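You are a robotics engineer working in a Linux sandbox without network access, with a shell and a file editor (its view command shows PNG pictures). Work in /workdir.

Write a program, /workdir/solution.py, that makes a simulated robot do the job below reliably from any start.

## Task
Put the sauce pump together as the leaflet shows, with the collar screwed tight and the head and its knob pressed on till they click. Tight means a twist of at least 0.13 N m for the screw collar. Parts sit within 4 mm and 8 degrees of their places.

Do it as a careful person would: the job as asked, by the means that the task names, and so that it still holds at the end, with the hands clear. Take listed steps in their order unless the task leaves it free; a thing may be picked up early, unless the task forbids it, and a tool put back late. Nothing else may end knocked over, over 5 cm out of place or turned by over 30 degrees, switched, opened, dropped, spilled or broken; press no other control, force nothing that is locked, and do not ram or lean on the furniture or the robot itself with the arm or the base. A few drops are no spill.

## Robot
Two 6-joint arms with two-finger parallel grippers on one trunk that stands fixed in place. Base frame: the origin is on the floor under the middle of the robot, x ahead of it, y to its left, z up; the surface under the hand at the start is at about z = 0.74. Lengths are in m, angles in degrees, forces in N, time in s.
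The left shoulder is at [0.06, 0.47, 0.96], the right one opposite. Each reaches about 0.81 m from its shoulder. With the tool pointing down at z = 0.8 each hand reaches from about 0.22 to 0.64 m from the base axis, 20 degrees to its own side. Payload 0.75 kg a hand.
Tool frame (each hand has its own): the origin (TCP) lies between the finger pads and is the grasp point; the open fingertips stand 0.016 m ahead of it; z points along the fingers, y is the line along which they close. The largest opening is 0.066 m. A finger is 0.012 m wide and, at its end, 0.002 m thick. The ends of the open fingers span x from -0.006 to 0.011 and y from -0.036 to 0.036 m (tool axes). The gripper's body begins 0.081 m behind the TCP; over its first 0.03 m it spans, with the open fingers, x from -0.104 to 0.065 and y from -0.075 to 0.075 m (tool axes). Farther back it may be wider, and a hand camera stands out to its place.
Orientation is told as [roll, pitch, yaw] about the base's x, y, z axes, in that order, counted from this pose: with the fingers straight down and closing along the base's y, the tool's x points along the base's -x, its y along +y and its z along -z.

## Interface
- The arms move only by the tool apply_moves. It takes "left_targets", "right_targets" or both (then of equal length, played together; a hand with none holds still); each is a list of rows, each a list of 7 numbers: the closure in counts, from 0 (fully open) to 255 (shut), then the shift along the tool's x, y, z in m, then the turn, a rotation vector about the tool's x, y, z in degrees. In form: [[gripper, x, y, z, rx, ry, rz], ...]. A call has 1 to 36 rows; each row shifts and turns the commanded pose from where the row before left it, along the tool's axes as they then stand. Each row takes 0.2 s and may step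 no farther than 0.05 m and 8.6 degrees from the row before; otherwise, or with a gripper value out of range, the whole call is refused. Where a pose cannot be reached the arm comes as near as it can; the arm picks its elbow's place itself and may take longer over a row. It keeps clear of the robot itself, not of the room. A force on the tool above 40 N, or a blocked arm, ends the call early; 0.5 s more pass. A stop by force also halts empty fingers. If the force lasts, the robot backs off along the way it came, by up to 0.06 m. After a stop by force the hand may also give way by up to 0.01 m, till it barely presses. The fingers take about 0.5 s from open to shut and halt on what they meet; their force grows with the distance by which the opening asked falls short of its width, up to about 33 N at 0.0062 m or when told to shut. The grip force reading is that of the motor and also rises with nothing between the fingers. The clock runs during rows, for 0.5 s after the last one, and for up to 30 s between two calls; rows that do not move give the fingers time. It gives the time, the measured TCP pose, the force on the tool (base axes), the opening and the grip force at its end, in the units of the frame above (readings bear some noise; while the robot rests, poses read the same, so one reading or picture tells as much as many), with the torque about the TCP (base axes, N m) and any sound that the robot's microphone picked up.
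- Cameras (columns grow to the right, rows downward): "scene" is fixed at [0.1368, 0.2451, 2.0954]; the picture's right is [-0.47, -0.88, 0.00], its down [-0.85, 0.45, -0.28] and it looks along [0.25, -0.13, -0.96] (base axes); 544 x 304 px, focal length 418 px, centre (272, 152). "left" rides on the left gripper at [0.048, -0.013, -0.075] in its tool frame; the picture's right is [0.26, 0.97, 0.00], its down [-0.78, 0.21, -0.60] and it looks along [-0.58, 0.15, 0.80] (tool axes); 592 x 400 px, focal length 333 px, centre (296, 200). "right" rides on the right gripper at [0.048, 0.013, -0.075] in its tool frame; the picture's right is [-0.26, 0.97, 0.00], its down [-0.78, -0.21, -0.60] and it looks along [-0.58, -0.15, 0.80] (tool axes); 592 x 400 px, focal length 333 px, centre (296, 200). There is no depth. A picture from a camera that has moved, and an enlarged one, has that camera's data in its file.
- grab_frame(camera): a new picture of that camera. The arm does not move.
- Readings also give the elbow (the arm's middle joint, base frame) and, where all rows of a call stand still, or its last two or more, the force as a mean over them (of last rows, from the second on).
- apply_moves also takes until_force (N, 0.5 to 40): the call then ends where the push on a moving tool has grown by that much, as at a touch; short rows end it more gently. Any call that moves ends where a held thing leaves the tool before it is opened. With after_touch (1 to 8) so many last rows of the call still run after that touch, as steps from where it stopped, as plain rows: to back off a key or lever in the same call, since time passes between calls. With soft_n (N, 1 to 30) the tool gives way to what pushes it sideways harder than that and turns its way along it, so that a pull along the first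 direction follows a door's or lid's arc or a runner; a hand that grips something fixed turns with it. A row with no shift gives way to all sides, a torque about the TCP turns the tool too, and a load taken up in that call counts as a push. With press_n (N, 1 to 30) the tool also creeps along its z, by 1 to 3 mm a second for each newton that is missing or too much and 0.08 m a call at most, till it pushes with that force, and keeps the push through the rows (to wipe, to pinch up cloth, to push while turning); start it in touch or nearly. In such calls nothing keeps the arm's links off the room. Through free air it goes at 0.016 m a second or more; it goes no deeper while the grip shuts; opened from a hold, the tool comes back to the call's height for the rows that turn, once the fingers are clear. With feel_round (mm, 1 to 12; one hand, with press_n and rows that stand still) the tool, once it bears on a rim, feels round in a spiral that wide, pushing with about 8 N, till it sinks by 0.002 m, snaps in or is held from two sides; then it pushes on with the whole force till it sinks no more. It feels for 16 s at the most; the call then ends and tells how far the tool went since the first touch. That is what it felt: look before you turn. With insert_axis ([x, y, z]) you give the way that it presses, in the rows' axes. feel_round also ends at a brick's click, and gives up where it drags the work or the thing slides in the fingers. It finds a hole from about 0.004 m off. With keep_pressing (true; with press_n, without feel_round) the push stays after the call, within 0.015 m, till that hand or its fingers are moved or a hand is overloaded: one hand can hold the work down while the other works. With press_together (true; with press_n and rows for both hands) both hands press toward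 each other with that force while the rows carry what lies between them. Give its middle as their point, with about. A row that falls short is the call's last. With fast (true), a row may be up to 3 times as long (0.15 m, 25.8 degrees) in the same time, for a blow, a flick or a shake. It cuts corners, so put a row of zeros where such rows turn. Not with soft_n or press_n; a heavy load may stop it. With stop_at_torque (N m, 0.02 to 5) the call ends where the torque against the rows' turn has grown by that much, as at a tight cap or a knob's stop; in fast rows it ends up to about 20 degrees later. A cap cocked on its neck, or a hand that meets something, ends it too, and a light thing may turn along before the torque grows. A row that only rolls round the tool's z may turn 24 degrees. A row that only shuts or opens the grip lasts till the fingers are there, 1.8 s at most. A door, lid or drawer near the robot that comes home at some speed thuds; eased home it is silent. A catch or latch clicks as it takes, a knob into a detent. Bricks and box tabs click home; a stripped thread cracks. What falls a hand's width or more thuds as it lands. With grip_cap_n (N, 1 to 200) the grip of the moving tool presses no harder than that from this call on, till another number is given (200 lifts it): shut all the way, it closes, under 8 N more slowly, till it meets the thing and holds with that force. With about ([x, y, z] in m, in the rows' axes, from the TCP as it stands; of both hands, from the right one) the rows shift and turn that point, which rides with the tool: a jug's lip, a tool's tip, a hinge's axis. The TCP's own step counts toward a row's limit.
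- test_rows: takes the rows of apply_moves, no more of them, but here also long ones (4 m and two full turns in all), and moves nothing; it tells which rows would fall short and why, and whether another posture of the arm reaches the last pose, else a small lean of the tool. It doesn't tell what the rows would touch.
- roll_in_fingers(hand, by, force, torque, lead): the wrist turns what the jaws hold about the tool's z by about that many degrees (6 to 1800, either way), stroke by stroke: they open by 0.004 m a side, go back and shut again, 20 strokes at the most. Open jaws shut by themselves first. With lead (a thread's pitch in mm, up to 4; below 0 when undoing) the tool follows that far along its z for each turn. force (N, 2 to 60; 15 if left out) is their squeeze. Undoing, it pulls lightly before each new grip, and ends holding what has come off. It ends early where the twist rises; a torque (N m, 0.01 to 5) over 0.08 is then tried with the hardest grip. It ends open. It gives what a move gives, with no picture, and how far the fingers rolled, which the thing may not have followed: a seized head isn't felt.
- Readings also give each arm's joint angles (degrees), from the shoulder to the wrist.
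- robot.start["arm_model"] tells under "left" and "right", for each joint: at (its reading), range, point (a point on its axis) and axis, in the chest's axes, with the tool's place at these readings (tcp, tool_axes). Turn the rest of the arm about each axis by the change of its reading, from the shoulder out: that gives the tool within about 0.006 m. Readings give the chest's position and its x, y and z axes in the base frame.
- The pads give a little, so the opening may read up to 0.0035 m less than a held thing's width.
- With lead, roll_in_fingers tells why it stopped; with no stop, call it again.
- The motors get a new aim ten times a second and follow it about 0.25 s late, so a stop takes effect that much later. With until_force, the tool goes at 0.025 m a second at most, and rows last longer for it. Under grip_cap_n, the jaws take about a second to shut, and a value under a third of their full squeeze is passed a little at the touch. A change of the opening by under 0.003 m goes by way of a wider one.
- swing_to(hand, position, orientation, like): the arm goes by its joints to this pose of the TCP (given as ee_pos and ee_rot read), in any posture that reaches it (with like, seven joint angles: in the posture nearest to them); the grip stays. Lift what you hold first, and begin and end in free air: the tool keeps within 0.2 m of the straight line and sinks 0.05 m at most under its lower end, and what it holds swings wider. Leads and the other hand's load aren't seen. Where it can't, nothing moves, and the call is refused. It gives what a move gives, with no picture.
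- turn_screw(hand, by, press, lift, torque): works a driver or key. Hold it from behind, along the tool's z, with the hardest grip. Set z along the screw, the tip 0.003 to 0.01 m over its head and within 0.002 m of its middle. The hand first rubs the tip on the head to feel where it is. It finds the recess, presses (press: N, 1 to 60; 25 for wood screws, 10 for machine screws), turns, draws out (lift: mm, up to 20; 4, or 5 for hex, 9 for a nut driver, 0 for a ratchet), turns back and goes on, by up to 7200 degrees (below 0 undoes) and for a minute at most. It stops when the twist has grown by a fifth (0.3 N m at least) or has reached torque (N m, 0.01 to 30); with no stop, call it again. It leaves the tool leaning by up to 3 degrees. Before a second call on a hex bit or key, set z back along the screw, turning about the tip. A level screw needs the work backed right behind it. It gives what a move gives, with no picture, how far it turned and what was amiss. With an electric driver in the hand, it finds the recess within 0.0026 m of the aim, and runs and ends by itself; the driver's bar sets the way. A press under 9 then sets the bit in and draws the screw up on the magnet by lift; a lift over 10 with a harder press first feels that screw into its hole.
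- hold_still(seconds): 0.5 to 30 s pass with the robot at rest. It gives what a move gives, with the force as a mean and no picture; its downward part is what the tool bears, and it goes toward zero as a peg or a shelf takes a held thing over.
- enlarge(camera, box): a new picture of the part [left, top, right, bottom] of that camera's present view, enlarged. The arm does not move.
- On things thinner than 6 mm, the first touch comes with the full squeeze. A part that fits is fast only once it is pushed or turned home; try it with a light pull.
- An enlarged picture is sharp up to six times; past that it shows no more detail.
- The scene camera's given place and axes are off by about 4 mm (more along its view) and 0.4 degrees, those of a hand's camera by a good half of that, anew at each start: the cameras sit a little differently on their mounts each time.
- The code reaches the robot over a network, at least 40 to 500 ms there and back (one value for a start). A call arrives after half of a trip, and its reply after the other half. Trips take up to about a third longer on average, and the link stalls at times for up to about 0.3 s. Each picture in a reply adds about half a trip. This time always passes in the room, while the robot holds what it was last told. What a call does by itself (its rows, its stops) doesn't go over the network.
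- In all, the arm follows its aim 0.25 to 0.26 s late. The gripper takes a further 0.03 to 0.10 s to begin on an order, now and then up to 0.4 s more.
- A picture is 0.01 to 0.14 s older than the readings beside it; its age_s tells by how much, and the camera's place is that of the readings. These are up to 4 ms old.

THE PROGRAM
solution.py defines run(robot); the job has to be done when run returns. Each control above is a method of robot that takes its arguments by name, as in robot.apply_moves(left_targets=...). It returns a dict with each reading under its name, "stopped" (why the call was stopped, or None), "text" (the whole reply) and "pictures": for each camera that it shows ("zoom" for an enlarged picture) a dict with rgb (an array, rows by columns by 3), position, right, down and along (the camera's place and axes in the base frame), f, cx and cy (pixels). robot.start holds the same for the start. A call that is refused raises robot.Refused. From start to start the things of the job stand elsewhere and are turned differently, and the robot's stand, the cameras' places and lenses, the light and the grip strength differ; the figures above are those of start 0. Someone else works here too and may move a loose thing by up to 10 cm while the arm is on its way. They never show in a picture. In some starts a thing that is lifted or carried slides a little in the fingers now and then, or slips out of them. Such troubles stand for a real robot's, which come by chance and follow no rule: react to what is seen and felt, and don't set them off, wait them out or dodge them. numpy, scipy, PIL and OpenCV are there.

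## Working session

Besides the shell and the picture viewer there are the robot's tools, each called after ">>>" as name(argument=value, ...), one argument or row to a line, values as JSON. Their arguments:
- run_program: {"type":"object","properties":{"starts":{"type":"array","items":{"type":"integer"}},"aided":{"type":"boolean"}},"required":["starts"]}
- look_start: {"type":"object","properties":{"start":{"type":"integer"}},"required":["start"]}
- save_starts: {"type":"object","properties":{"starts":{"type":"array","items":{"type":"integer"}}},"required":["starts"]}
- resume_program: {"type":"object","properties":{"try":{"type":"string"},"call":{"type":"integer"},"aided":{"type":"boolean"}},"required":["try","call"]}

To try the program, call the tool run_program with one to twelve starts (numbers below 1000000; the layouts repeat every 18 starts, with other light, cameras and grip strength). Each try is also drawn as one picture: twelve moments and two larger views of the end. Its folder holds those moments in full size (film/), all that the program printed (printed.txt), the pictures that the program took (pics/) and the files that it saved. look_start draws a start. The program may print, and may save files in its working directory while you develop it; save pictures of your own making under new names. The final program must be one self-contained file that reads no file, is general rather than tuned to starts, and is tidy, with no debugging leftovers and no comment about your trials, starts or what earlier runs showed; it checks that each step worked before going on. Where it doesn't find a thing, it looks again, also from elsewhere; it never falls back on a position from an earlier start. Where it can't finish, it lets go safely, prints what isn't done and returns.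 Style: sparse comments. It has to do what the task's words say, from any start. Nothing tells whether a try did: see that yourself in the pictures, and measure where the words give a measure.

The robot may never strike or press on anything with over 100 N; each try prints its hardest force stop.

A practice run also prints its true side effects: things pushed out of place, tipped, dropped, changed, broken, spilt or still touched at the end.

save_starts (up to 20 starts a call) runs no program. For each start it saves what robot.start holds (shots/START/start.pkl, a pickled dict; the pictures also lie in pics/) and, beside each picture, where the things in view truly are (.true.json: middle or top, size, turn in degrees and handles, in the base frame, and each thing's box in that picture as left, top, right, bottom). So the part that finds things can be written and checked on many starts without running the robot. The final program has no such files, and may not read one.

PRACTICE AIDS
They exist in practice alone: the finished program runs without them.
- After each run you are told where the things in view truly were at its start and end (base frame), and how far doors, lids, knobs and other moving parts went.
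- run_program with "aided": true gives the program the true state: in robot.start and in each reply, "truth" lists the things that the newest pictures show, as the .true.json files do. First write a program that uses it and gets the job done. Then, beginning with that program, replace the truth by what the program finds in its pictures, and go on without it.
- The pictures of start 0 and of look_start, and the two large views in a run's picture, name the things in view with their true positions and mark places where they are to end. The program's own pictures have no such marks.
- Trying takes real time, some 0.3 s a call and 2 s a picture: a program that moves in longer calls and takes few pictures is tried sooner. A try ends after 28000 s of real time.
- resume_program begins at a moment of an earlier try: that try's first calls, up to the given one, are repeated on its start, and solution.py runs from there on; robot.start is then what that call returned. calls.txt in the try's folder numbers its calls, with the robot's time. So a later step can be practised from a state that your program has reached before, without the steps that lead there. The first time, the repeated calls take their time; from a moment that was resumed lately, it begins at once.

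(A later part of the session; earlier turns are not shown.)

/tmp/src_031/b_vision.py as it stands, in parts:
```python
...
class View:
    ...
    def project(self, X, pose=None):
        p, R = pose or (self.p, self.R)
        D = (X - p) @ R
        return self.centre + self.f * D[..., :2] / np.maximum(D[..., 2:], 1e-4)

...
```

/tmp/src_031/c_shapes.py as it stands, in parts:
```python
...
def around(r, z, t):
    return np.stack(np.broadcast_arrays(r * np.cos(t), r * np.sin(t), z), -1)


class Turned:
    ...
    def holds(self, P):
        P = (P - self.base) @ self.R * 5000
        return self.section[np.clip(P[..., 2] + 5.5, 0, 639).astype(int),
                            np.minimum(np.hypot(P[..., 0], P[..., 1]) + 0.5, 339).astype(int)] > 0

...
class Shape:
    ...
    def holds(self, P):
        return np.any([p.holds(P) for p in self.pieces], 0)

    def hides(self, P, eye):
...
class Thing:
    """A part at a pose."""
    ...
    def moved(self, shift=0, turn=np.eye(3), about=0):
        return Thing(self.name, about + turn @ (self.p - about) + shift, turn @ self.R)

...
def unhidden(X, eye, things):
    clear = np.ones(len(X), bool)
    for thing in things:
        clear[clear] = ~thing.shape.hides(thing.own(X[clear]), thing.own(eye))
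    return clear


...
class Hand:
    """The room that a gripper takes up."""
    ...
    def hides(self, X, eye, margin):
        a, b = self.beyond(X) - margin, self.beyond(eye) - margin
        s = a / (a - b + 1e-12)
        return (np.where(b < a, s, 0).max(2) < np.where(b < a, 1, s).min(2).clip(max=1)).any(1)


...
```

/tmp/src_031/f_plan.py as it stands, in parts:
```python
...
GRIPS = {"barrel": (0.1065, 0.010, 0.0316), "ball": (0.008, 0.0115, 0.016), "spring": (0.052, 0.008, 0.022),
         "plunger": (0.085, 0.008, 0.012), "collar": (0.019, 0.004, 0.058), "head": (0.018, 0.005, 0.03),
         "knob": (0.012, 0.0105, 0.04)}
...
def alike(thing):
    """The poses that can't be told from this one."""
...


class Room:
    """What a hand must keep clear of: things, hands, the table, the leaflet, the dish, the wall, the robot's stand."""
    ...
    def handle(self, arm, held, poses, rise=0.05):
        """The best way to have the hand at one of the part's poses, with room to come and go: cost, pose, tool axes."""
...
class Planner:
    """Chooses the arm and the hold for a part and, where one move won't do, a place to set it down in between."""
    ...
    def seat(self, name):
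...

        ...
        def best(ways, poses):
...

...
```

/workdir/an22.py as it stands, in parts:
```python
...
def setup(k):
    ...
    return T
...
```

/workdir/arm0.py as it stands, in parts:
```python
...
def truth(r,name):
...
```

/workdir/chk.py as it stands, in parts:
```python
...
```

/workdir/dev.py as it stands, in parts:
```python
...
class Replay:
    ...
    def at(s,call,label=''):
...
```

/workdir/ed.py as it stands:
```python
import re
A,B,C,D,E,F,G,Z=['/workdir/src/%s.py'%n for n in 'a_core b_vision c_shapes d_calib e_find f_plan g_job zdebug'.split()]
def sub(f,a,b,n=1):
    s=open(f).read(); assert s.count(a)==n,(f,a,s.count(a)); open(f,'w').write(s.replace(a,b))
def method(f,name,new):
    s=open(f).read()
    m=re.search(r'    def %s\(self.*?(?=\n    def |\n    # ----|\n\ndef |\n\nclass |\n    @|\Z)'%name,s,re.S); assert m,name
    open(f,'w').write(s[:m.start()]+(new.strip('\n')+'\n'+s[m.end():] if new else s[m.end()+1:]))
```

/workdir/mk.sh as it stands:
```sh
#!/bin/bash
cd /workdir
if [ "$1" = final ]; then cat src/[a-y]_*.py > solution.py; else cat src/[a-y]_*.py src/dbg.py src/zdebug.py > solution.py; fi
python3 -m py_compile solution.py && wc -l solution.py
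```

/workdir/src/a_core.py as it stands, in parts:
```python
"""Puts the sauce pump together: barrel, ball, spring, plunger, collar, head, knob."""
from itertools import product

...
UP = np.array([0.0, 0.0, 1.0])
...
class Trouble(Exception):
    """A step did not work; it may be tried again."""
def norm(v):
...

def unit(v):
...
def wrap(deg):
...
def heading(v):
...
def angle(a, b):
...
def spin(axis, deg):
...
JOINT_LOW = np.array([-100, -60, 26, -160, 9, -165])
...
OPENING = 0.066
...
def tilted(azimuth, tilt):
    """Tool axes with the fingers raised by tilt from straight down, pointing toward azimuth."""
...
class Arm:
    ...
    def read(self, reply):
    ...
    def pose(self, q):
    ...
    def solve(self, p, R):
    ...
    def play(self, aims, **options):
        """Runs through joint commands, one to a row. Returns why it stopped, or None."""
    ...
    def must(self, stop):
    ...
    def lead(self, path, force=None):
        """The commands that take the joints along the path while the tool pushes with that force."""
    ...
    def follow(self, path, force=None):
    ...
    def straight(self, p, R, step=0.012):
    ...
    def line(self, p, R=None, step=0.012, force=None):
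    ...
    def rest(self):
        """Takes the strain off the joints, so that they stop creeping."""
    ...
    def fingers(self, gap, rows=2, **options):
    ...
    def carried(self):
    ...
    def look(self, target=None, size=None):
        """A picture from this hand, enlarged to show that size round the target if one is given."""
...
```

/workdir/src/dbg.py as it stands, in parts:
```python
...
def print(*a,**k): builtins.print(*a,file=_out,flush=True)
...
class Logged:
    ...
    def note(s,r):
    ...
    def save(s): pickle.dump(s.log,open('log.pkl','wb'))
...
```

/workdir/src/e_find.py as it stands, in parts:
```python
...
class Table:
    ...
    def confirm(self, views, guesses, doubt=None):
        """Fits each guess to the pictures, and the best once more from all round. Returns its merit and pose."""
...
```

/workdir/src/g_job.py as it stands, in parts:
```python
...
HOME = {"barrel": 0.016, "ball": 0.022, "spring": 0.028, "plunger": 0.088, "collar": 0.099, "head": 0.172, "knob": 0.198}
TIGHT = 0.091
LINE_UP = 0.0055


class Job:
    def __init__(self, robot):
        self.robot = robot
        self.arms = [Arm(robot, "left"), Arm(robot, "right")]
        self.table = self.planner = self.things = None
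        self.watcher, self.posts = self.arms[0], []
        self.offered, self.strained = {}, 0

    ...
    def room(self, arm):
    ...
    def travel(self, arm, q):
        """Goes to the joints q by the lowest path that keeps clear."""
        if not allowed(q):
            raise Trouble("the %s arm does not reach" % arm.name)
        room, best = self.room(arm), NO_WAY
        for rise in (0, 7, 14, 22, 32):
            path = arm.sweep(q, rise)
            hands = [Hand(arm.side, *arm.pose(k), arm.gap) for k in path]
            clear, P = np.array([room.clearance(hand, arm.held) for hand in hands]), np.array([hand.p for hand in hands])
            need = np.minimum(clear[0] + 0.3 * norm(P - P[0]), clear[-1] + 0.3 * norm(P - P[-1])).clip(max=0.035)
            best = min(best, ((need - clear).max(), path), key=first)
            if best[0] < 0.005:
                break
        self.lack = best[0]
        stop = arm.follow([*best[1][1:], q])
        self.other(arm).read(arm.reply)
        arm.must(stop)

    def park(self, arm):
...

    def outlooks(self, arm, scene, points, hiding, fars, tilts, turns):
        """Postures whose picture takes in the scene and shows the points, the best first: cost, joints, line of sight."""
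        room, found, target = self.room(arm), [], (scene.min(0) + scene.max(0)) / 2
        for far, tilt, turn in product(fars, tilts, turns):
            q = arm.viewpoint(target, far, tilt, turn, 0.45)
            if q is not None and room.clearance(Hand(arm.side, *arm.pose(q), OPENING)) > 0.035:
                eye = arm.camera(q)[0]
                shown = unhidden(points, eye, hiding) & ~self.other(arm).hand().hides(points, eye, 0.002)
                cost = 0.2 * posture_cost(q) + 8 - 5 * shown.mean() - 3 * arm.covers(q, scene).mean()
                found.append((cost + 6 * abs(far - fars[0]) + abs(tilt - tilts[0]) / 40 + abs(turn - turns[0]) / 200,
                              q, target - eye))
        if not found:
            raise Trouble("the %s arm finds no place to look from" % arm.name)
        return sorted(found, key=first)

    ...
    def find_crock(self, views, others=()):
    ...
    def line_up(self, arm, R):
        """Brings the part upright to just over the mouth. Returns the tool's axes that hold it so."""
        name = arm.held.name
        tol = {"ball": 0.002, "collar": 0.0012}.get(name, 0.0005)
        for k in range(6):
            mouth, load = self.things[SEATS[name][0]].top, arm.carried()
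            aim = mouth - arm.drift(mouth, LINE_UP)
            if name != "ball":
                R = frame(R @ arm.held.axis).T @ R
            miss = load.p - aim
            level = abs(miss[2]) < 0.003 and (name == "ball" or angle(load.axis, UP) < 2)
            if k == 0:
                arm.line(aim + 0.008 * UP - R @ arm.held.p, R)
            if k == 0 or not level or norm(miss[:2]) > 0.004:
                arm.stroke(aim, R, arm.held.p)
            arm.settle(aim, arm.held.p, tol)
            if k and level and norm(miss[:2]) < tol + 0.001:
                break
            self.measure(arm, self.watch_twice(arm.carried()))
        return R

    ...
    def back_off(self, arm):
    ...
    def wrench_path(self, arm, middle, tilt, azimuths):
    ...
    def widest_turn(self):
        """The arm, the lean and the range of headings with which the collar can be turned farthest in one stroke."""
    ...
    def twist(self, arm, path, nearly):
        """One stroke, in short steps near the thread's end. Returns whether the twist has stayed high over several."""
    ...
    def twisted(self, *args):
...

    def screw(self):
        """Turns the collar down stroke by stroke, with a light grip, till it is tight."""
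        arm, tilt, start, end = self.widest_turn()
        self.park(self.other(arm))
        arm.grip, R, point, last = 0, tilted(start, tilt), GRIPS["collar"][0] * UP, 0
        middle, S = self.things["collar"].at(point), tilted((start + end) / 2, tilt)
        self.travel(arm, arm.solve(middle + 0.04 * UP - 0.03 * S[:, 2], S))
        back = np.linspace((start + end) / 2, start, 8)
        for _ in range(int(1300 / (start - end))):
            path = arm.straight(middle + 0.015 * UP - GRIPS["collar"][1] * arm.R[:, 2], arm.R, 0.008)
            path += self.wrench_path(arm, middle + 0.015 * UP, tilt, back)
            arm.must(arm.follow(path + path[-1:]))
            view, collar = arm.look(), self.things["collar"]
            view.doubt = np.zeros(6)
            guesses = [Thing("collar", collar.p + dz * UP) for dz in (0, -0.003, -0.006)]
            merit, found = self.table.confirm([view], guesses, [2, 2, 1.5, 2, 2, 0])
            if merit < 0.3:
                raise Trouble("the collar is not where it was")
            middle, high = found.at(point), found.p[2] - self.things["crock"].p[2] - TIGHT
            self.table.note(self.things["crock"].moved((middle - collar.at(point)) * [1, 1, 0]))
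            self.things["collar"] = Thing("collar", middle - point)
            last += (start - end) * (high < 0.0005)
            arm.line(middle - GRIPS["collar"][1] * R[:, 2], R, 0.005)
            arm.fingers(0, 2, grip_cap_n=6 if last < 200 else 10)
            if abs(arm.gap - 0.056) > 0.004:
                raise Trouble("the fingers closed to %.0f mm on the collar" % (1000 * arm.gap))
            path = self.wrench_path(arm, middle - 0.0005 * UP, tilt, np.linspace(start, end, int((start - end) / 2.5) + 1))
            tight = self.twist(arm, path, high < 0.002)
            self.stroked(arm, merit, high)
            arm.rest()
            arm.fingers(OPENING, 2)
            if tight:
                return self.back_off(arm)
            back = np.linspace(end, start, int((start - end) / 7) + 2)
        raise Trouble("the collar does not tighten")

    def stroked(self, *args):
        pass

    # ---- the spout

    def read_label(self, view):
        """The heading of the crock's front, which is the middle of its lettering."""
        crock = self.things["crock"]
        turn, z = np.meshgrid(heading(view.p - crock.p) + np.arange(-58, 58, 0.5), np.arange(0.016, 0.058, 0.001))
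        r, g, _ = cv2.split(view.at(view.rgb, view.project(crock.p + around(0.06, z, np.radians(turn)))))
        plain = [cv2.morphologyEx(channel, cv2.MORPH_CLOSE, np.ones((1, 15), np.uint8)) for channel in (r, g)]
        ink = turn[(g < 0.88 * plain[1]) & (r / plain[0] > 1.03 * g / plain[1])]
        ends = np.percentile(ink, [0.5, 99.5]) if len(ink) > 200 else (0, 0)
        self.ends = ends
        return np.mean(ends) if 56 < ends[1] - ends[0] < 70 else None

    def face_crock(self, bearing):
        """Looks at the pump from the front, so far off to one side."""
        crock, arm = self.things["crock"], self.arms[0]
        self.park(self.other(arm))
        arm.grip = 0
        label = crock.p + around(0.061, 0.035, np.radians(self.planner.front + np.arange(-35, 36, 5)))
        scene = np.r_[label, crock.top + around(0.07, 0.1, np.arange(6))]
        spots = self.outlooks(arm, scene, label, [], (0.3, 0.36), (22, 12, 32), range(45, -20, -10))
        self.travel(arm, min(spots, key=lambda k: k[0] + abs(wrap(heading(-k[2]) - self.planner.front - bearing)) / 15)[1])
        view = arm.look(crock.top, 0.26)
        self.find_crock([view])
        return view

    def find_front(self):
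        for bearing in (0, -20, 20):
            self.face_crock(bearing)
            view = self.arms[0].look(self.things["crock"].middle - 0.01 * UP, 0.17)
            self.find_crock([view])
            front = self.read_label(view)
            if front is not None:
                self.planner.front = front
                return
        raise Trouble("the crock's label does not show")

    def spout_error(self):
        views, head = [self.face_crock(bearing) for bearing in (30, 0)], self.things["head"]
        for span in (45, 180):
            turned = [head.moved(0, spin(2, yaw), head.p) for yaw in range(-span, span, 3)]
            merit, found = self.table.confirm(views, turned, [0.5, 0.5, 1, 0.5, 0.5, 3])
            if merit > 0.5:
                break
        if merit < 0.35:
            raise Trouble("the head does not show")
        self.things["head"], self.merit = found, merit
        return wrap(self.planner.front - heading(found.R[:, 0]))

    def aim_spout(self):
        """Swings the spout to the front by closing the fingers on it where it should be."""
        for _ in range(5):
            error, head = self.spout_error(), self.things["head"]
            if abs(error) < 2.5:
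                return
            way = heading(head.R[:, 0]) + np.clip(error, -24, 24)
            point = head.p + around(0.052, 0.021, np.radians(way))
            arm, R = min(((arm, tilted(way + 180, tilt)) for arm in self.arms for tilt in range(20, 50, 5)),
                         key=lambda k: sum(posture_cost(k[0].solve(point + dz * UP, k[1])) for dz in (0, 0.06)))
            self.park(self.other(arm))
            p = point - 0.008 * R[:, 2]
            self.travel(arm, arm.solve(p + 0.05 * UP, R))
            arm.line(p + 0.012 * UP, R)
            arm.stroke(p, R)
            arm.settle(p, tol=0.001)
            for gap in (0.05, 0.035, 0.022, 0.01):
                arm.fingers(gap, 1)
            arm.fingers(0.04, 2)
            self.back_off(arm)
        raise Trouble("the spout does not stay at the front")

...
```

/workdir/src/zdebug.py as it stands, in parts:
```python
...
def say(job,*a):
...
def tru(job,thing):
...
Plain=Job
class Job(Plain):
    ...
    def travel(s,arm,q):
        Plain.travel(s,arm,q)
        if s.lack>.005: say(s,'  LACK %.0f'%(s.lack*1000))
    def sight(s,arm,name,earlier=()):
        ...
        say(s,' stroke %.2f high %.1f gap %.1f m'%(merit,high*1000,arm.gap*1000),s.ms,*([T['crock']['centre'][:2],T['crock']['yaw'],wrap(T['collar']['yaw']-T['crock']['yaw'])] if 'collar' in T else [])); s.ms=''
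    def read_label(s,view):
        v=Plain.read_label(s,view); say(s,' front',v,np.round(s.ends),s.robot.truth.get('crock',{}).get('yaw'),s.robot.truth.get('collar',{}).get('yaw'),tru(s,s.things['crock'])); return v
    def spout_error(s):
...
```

```bash
cd /workdir; cat > e2.py <<'E'
from ed import *
# detours
method(A,'sweep','''    def backed(self, q, far):
        """Postures that take the hand from q up and back by that far, as long as the arm reaches."""
        p, R = self.pose(q)
        path = [self.solve(p + s * unit(UP - 0.4 * R[:, 2]), R) for s in np.arange(0.022, far, 0.022)]
        return [q, *takewhile(allowed, path)]

    def sweep(self, q, rise, leave, come):
        """Joint path to q: it backs off by leave, swings with the shoulder raised by rise, and comes in from come."""
        (*out, a), (*home, b) = self.backed(self.q, leave), self.backed(q, come)
        far = max(norm(self.pose(b)[0] - self.pose(a)[0]) / 0.035, (abs(b - a) / [4, 4, 5, 9, 6, 9]).max())
        s = np.linspace(0, 1, int(far + rise / 2) + 4)
        path = a + (b - a) * (s * s * (3 - 2 * s))[:, None]
        path[:, 1] = np.maximum(path[:, 1] - rise * abs(np.sin(np.pi * s)) ** 1.5, JOINT_LOW[1])
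        return [*out, *path, *home[::-1]]
''')
sub(A,'from itertools import product','from itertools import product, takewhile')
sub(G,'''        for rise in (0, 7, 14, 22, 32):
            path = arm.sweep(q, rise)
''','''        for detour in DETOURS:
            path = arm.sweep(q, *detour)
''')
sub(G,'''            if best[0] < 0.005:
                break''','''            if best[0] < 0.008:
                break''')
sub(G,'''LINE_UP = 0.0055
''','''LINE_UP = 0.0055
DETOURS = sorted(product((0, 7, 14, 28), (0, 0.05, 0.12), (0, 0.05, 0.12)), key=lambda k: k[0] + 200 * (k[1] + k[2]))
''')
method(G,'room','''    def room(self, arm, hands=()):
        other = self.other(arm)
        return Room(self.table, [*self.things.values()] + ([other.carried()] if other.held else []), [other.hand(), *hands])
''')
sub(G,'def outlooks(self, arm, scene, points, hiding, fars, tilts, turns):','def outlooks(self, arm, scene, points, hiding, fars, tilts, turns, hands=()):')
sub(G,'room, found, target = self.room(arm), [], (scene','room, found, target = self.room(arm, hands), [], (scene')
sub(G,'''                shown = unhidden(points, eye, hiding) & ~self.other(arm).hand().hides(points, eye, 0.002)
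''','''                shown = unhidden(points, eye, hiding)
                for hand in (self.other(arm).hand(), *hands):
                    shown &= ~hand.hides(points, eye, 0.002)
''')
method(G,'twist','''    def twist(self, arm, middle, tilt, start, end):
        """Turns the gripped collar from one heading to another. Returns whether it balked."""
        path = self.wrench_path(arm, middle - 0.0005 * UP, tilt, np.linspace(start, end, int((start - end) / 2.6) + 2)[1:])
        stop = arm.play(arm.lead(path, -4 * UP), stop_at_torque=0.2)
        if stop and "torque" not in stop:
            arm.must(stop)
        self.twisted(arm, stop)
        return bool(stop)

    def tighten(self, arm, middle, tilt, end):
        """A stroke in short steps. Returns whether the crock has begun to turn along, which takes about 0.3 N m."""
        before, balks = self.lettering(self.other(arm)), 0
        for _ in range(16):
            now = heading(arm.R[:, 2])
            if now - end < 4:
                break
            balks = balks + 1 if self.twist(arm, middle, tilt, now, max(now - 10, end)) else 0
            after = self.lettering(self.other(arm))
            overlap = [(before & np.roll(after, k, 1)).sum() / (before.sum() + 50) for k in range(60)]
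            self.ms += " [%.1f %.2f]" % (np.argmax(overlap) / 2, max(overlap))
            if max(overlap) > 0.3 and np.argmax(overlap) / 2 > 2.2 or balks > 3:
                return True
        return False
''')
method(G,'screw','''    def screw(self):
        """Turns the collar down stroke by stroke till it is tight, while the other hand watches the crock."""
        arm, tilt, start, end = self.widest_turn()
        arm.grip, R, point = 0, tilted(start, tilt), GRIPS["collar"][0] * UP
        middle, back = self.things["collar"].at(point), np.linspace((start + end) / 2, start, 8)
        hands = [Hand(arm.side, middle, tilted(azimuth, tilt), OPENING) for azimuth in np.linspace(start, end, 5)]
        self.face_crock(self.other(arm), 25 * arm.side, hands)
        S = tilted(back[0], tilt)
        self.travel(arm, arm.solve(middle + 0.04 * UP - 0.03 * S[:, 2], S))
        for _ in range(int(1300 / (start - end))):
            path = arm.straight(middle + 0.015 * UP - GRIPS["collar"][1] * arm.R[:, 2], arm.R, 0.008)
            path += self.wrench_path(arm, middle + 0.015 * UP, tilt, back)
            arm.must(arm.follow(path + path[-1:]))
            middle, high = self.find_collar(arm)
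            arm.line(middle - GRIPS["collar"][1] * R[:, 2], R, 0.005)
            arm.fingers(0, 2, grip_cap_n=6 if high > 0.0015 else 16)
            if abs(arm.gap - 0.056) > 0.004:
                raise Trouble("the fingers closed to %.0f mm on the collar" % (1000 * arm.gap))
            if high > 0.0015:
                self.twist(arm, middle, tilt, start, end)
            tight = high <= 0.0015 and self.tighten(arm, middle, tilt, end)
            self.stroked(arm, self.merit, high)
            arm.rest()
            arm.fingers(OPENING, 2)
            if tight:
                return self.back_off(arm)
            back = np.linspace(heading(arm.R[:, 2]), start, int((start - end) / 7) + 2)
        raise Trouble("the collar does not tighten")

    def find_collar(self, arm):
        """The collar's grip point as the hand over it sees it, and how far it has still to go down."""
        view, collar, point = arm.look(), self.things["collar"], GRIPS["collar"][0] * UP
        view.doubt = np.zeros(6)
        guesses = [Thing("collar", collar.p + dz * UP) for dz in (0, -0.003, -0.006)]
        self.merit, found = self.table.confirm([view], guesses, [2, 2, 1.5, 2, 2, 0])
        if self.merit < 0.3:
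            raise Trouble("the collar is not where it was")
        self.table.note(self.things["crock"].moved((found.at(point) - collar.at(point)) * [1, 1, 0]))
        self.things["collar"] = Thing("collar", found.at(point) - point)
        return found.at(point), found.p[2] - self.things["crock"].p[2] - TIGHT
''')
method(G,'read_label','''    def lettering(self, arm):
        """Where the hand's camera shows ink on the crock's wall, by height and by half degree of heading."""
        view = arm.look(self.things["crock"].middle - 0.01 * UP, 0.17)
        view.hands.append(self.other(arm).hand())
        self.find_crock([view])
        foot, (turn, z) = self.things["crock"].p, np.meshgrid(np.arange(0, 360, 0.5), np.arange(0.016, 0.058, 0.001))
        r, g, _ = cv2.split(view.at(view.rgb, view.project(foot + around(0.06, z, np.radians(turn)))) + 1)
        plain = [cv2.morphologyEx(channel, cv2.MORPH_CLOSE, np.ones((1, 15), np.uint8)) for channel in (r, g)]
        return (g < 0.88 * plain[1]) & (r / plain[0] > 1.03 * g / plain[1]) & (abs(wrap(turn - heading(view.p - foot))) < 58)
''')
method(G,'face_crock','''    def face_crock(self, arm, bearing, hands=()):
        """Takes a hand to the front of the pump, so far off to one side."""
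        crock = self.things["crock"]
        self.park(self.other(arm))
        arm.grip = 0
        label = crock.p + around(0.061, 0.035, np.radians(self.planner.front + np.arange(-35, 36, 5)))
        scene = np.r_[label, crock.top + around(0.07, 0.1, np.arange(6))]
        spots = self.outlooks(arm, scene, label, [], (0.3, 0.36), (22, 12, 32), range(45, -20, -10), hands)
        self.travel(arm, min(spots, key=lambda k: k[0] + abs(wrap(heading(-k[2]) - self.planner.front - bearing)) / 15)[1])
''')
method(G,'find_front','''    def find_front(self):
        """The crock's front is the middle of its lettering."""
        for bearing in (0, -20, 20):
            self.face_crock(self.arms[0], bearing)
            ink = np.nonzero(self.lettering(self.arms[0]))[1] / 2
            self.ends = ends = np.percentile(ink, [0.5, 99.5]) if len(ink) > 200 else (0, 0)
            if 56 < ends[1] - ends[0] < 70:
                self.planner.front = np.mean(ends)
                return
        raise Trouble("the crock's label does not show")
''')
method(G,'spout_error','''    def spout_error(self):
        views, way = [], heading(self.things["head"].R[:, 0])
        for bearing in (30, 0):
            self.face_crock(self.arms[0], bearing)
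            views.append(self.arms[0].look(self.things["crock"].top, 0.26))
            self.find_crock(views[-1:])
        for span in (45, 180):
            turned = [Thing("head", self.things["crock"].p + HOME["head"] * UP, spin(2, way + yaw)) for yaw in range(-span, span, 3)]
            merit, found = self.table.confirm(views, turned, [0.7, 0.7, 1, 0.5, 0.5, 3])
            if merit > 0.5:
                break
        if merit < 0.35:
            raise Trouble("the head does not show")
        self.things["head"], self.merit = found, merit
        return wrap(self.planner.front - heading(found.R[:, 0]))
''')
sub(G,'''        for _ in range(5):
            error, head = self.spout_error(), self.things["head"]
            if abs(error) < 2.5:''','''        for k in range(6):
            error, head = self.spout_error(), self.things["head"]
            if abs(error) < 2.5 + 0.5 * k:''')
sub(G,'self.offered, self.strained = {}, 0','self.offered = {}')
sub(Z,'''    def read_label(s,view):
        v=Plain.read_label(s,view); say(s,' front',v,np.round(s.ends),s.robot.truth.get('crock',{}).get('yaw'),s.robot.truth.get('collar',{}).get('yaw'),tru(s,s.things['crock'])); return v''','''    def find_front(s):
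        try: Plain.find_front(s)
        finally: say(s,' front',s.planner.front,np.round(s.ends),s.robot.truth.get('crock',{}).get('yaw'),s.robot.truth.get('collar',{}).get('yaw'),tru(s,s.things['crock']))''')
sub(Z,'if s.lack>.005','if s.lack>.008')
E
python3 e2.py; ./mk.sh; python3 chk.py; cat an22.py | head -30; grep -A9 "^12 " layouts.txt | cut -c1-100
```

```text
2011 solution.py
undefined {'tries'}
unused {'_', '__getattr__'}
exec(open('dev.py').read())
L=pickle.load(open('layouts.pkl','rb'))
D=Data(DIRS[0]); arms=list(D.arms.values())
import re
lay={}
for line in open('layouts.txt'):
    if line[0].isdigit(): cur=lay.setdefault(int(line.split()[0]),{}); continue
    m=re.match(r'\s+(.*?) (\[.*?\]) (\[.*?\]) (\S+) (\S+) ',line); cur[m[1].split()[-1]]=dict(name=m[1],centre=eval(m[2]),size=eval(m[3]),yaw=float(m[4]),tilt=float(m[5]))
def setup(k):
    tr=lay[k]; T=Table(np.array(tr['board']['centre'][:2]+[0.]))
    for n in ('crock',*GRIPS):
        t=true(tr[n])
        if tr[n]['tilt']>60: t=Thing(n,np.array(tr[n]['centre'])-0,spin(2,180+(tr[n]['yaw']%180-90))@spin(1,85.8)); t=T.set_down(t.moved(t.p-t.middle))
        T.things[n]=t
    sp=np.append(T.board[:2],BOARD_Z)+grid(.36,.02,np.eye(3)[:2]); T.bare=[s for s in sp[T.beyond(sp).max(1)<-.035] if norm(s[:2]-T.board[:2]-[-.095,.24])>.07]
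    return T
if __name__=='__main__':
  for k in range(int(sys.argv[1]),18,2):
    T=setup(k); P=Planner(T,arms); s='%2d '%k; t0=time.time()
    for n in GRIPS:
        for _ in range(3):
            try: arm,held,R,goal=P.plan(T.things[n])
            except Trouble as e: s+=' %s NONE'%n; break
            s+=' %s:%s%.0f/%.1f'%(n[:3],arm.name[0].upper(),angle(held.axis,-UP),P.cost)
            if goal is None: break
            s+='>(%.2f %.2f %d)'%(*goal.p[:2],heading(goal.R[:,0])); T.things[n]=goal
        T.stack.append(n); T.things[n]=P.seat(n)
        if n in('ball','spring'): del T.things[n]
    print(s,'%.0fs'%(time.time()-t0),flush=True)
12 [0.3023, 0.1845, 1.1208] [0.3329, -0.1204, 0.9961] [-0.0, -0.0002, 0.9601] [ 0.118 -0.167  1.764]
     pump barrel [0.343, 0.118, 0.796] [0.045, 0.045, 0.112] -9.0 0 [0.74, 0.852]
     valve ball [0.347, 0.246, 0.748] [0.016, 0.016, 0.016] -23.0 0 [0.74, 0.756]
     pump spring [0.345, -0.011, 0.77] [0.023, 0.022, 0.06] -125.0 0 [0.74, 0.8]
     pump plunger [0.535, 0.35, 0.8] [0.024, 0.024, 0.1] -90.0 0 [0.75, 0.85]
     screw collar [0.564, -0.062, 0.771] [0.058, 0.058, 0.042] -96.0 0 [0.75, 0.791]
     pump head [0.442, -0.246, 0.768] [0.03, 0.096, 0.036] -16.0 0 [0.75, 0.786]
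     push knob [0.611, 0.084, 0.76] [0.04, 0.04, 0.02] 149.0 0 [0.75, 0.77]
     brown drumette [0.47, -0.338, 0.758] [0.082, 0.036, 0.028] -176.0 0 [0.744, 0.772]
     sauce crock [0.505, 0.11, 0.804] [0.12, 0.12, 0.108] -90.0 0 [0.75, 0.858]
```

```bash
cd /workdir; cat > an46.py <<'E'
exec(open('an22.py').read().split("if __name__")[0])
for full in (0,1):
  print('full',full)
  for dy in (0.04,0,-.02,-.03,-.04,-.06):
    s='%5.2f '%dy
    for dx in (-.04,-.03,-.02,0,.02):
        T=setup(12); T.things['crock']=T.things['crock'].moved([dx,dy,0]); P=Planner(T,arms)
        if full:
            for n in ('barrel','plunger','collar','head'): T.stack.append(n); T.things[n]=P.seat(n)
            for n in ('ball','spring'): del T.things[n]
        room=P.room('knob'); th=T.things['knob']
        c=min([(room.handle(arm,held,alike(th))[0],arm.name[0],angle(held.axis,-UP)) for arm in arms for held in holds(th)])
        s+=' %5.1f%s%2.0f'%c
    print(s,flush=True)
E
time python3 an46.py
```

```text
full 0
 0.04    4.1l32   5.4l32   7.7l32   infl10   infl10
 0.00    6.0l27   infl10   infl10   infl10   infl10
-0.02    5.3l27   infl10   infl10   infl10   infl10
-0.03    5.3l42   infl10   infl10   infl10   infl10
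-0.04    4.3l42   5.8l42   infl10   infl10   infl10
-0.06    2.9l42   3.9l42   4.7l47   6.3l47   infl10
full 1
 0.04    4.1l32   5.4l32   7.7l32   infl10   infl10
 0.00    6.0l27   infl10   infl10   infl10   infl10
-0.02    5.3l27   infl10   infl10   infl10   infl10
-0.03    5.3l42   infl10   infl10   infl10   infl10
-0.04    4.3l42   5.8l42   infl10   infl10   infl10
-0.06    2.9l42   3.9l42   4.7l47   6.3l47   infl10
real	0m46.164s
user	1m5.068s
sys	0m0.343s
```

```bash
cd /workdir; ls shots | head -30; python3 - <<'E'
from PIL import Image
import glob
f=sorted(glob.glob('/workdir/shots/12/pics/*scene.png')+glob.glob('/workdir/shots/12/*scene.png')); print(f)
g=sorted(glob.glob('/workdir/runs/034_start7/film/*'))
print(g[-3:])
a=Image.open(f[0]).convert('RGB'); a=a.resize((a.width*2,a.height*2),Image.BICUBIC); a.save('/workdir/pics/m1.png')
E
```

```text
0
1
10
11
12
13
14
15
16
17
2
3
4
5
6
7
8
9
['/workdir/shots/12/pics/000_scene.png']
['/workdir/runs/034_start7/film/09_782s.png', '/workdir/runs/034_start7/film/10_918s.png', '/workdir/runs/034_start7/film/11_1057s.png']
```

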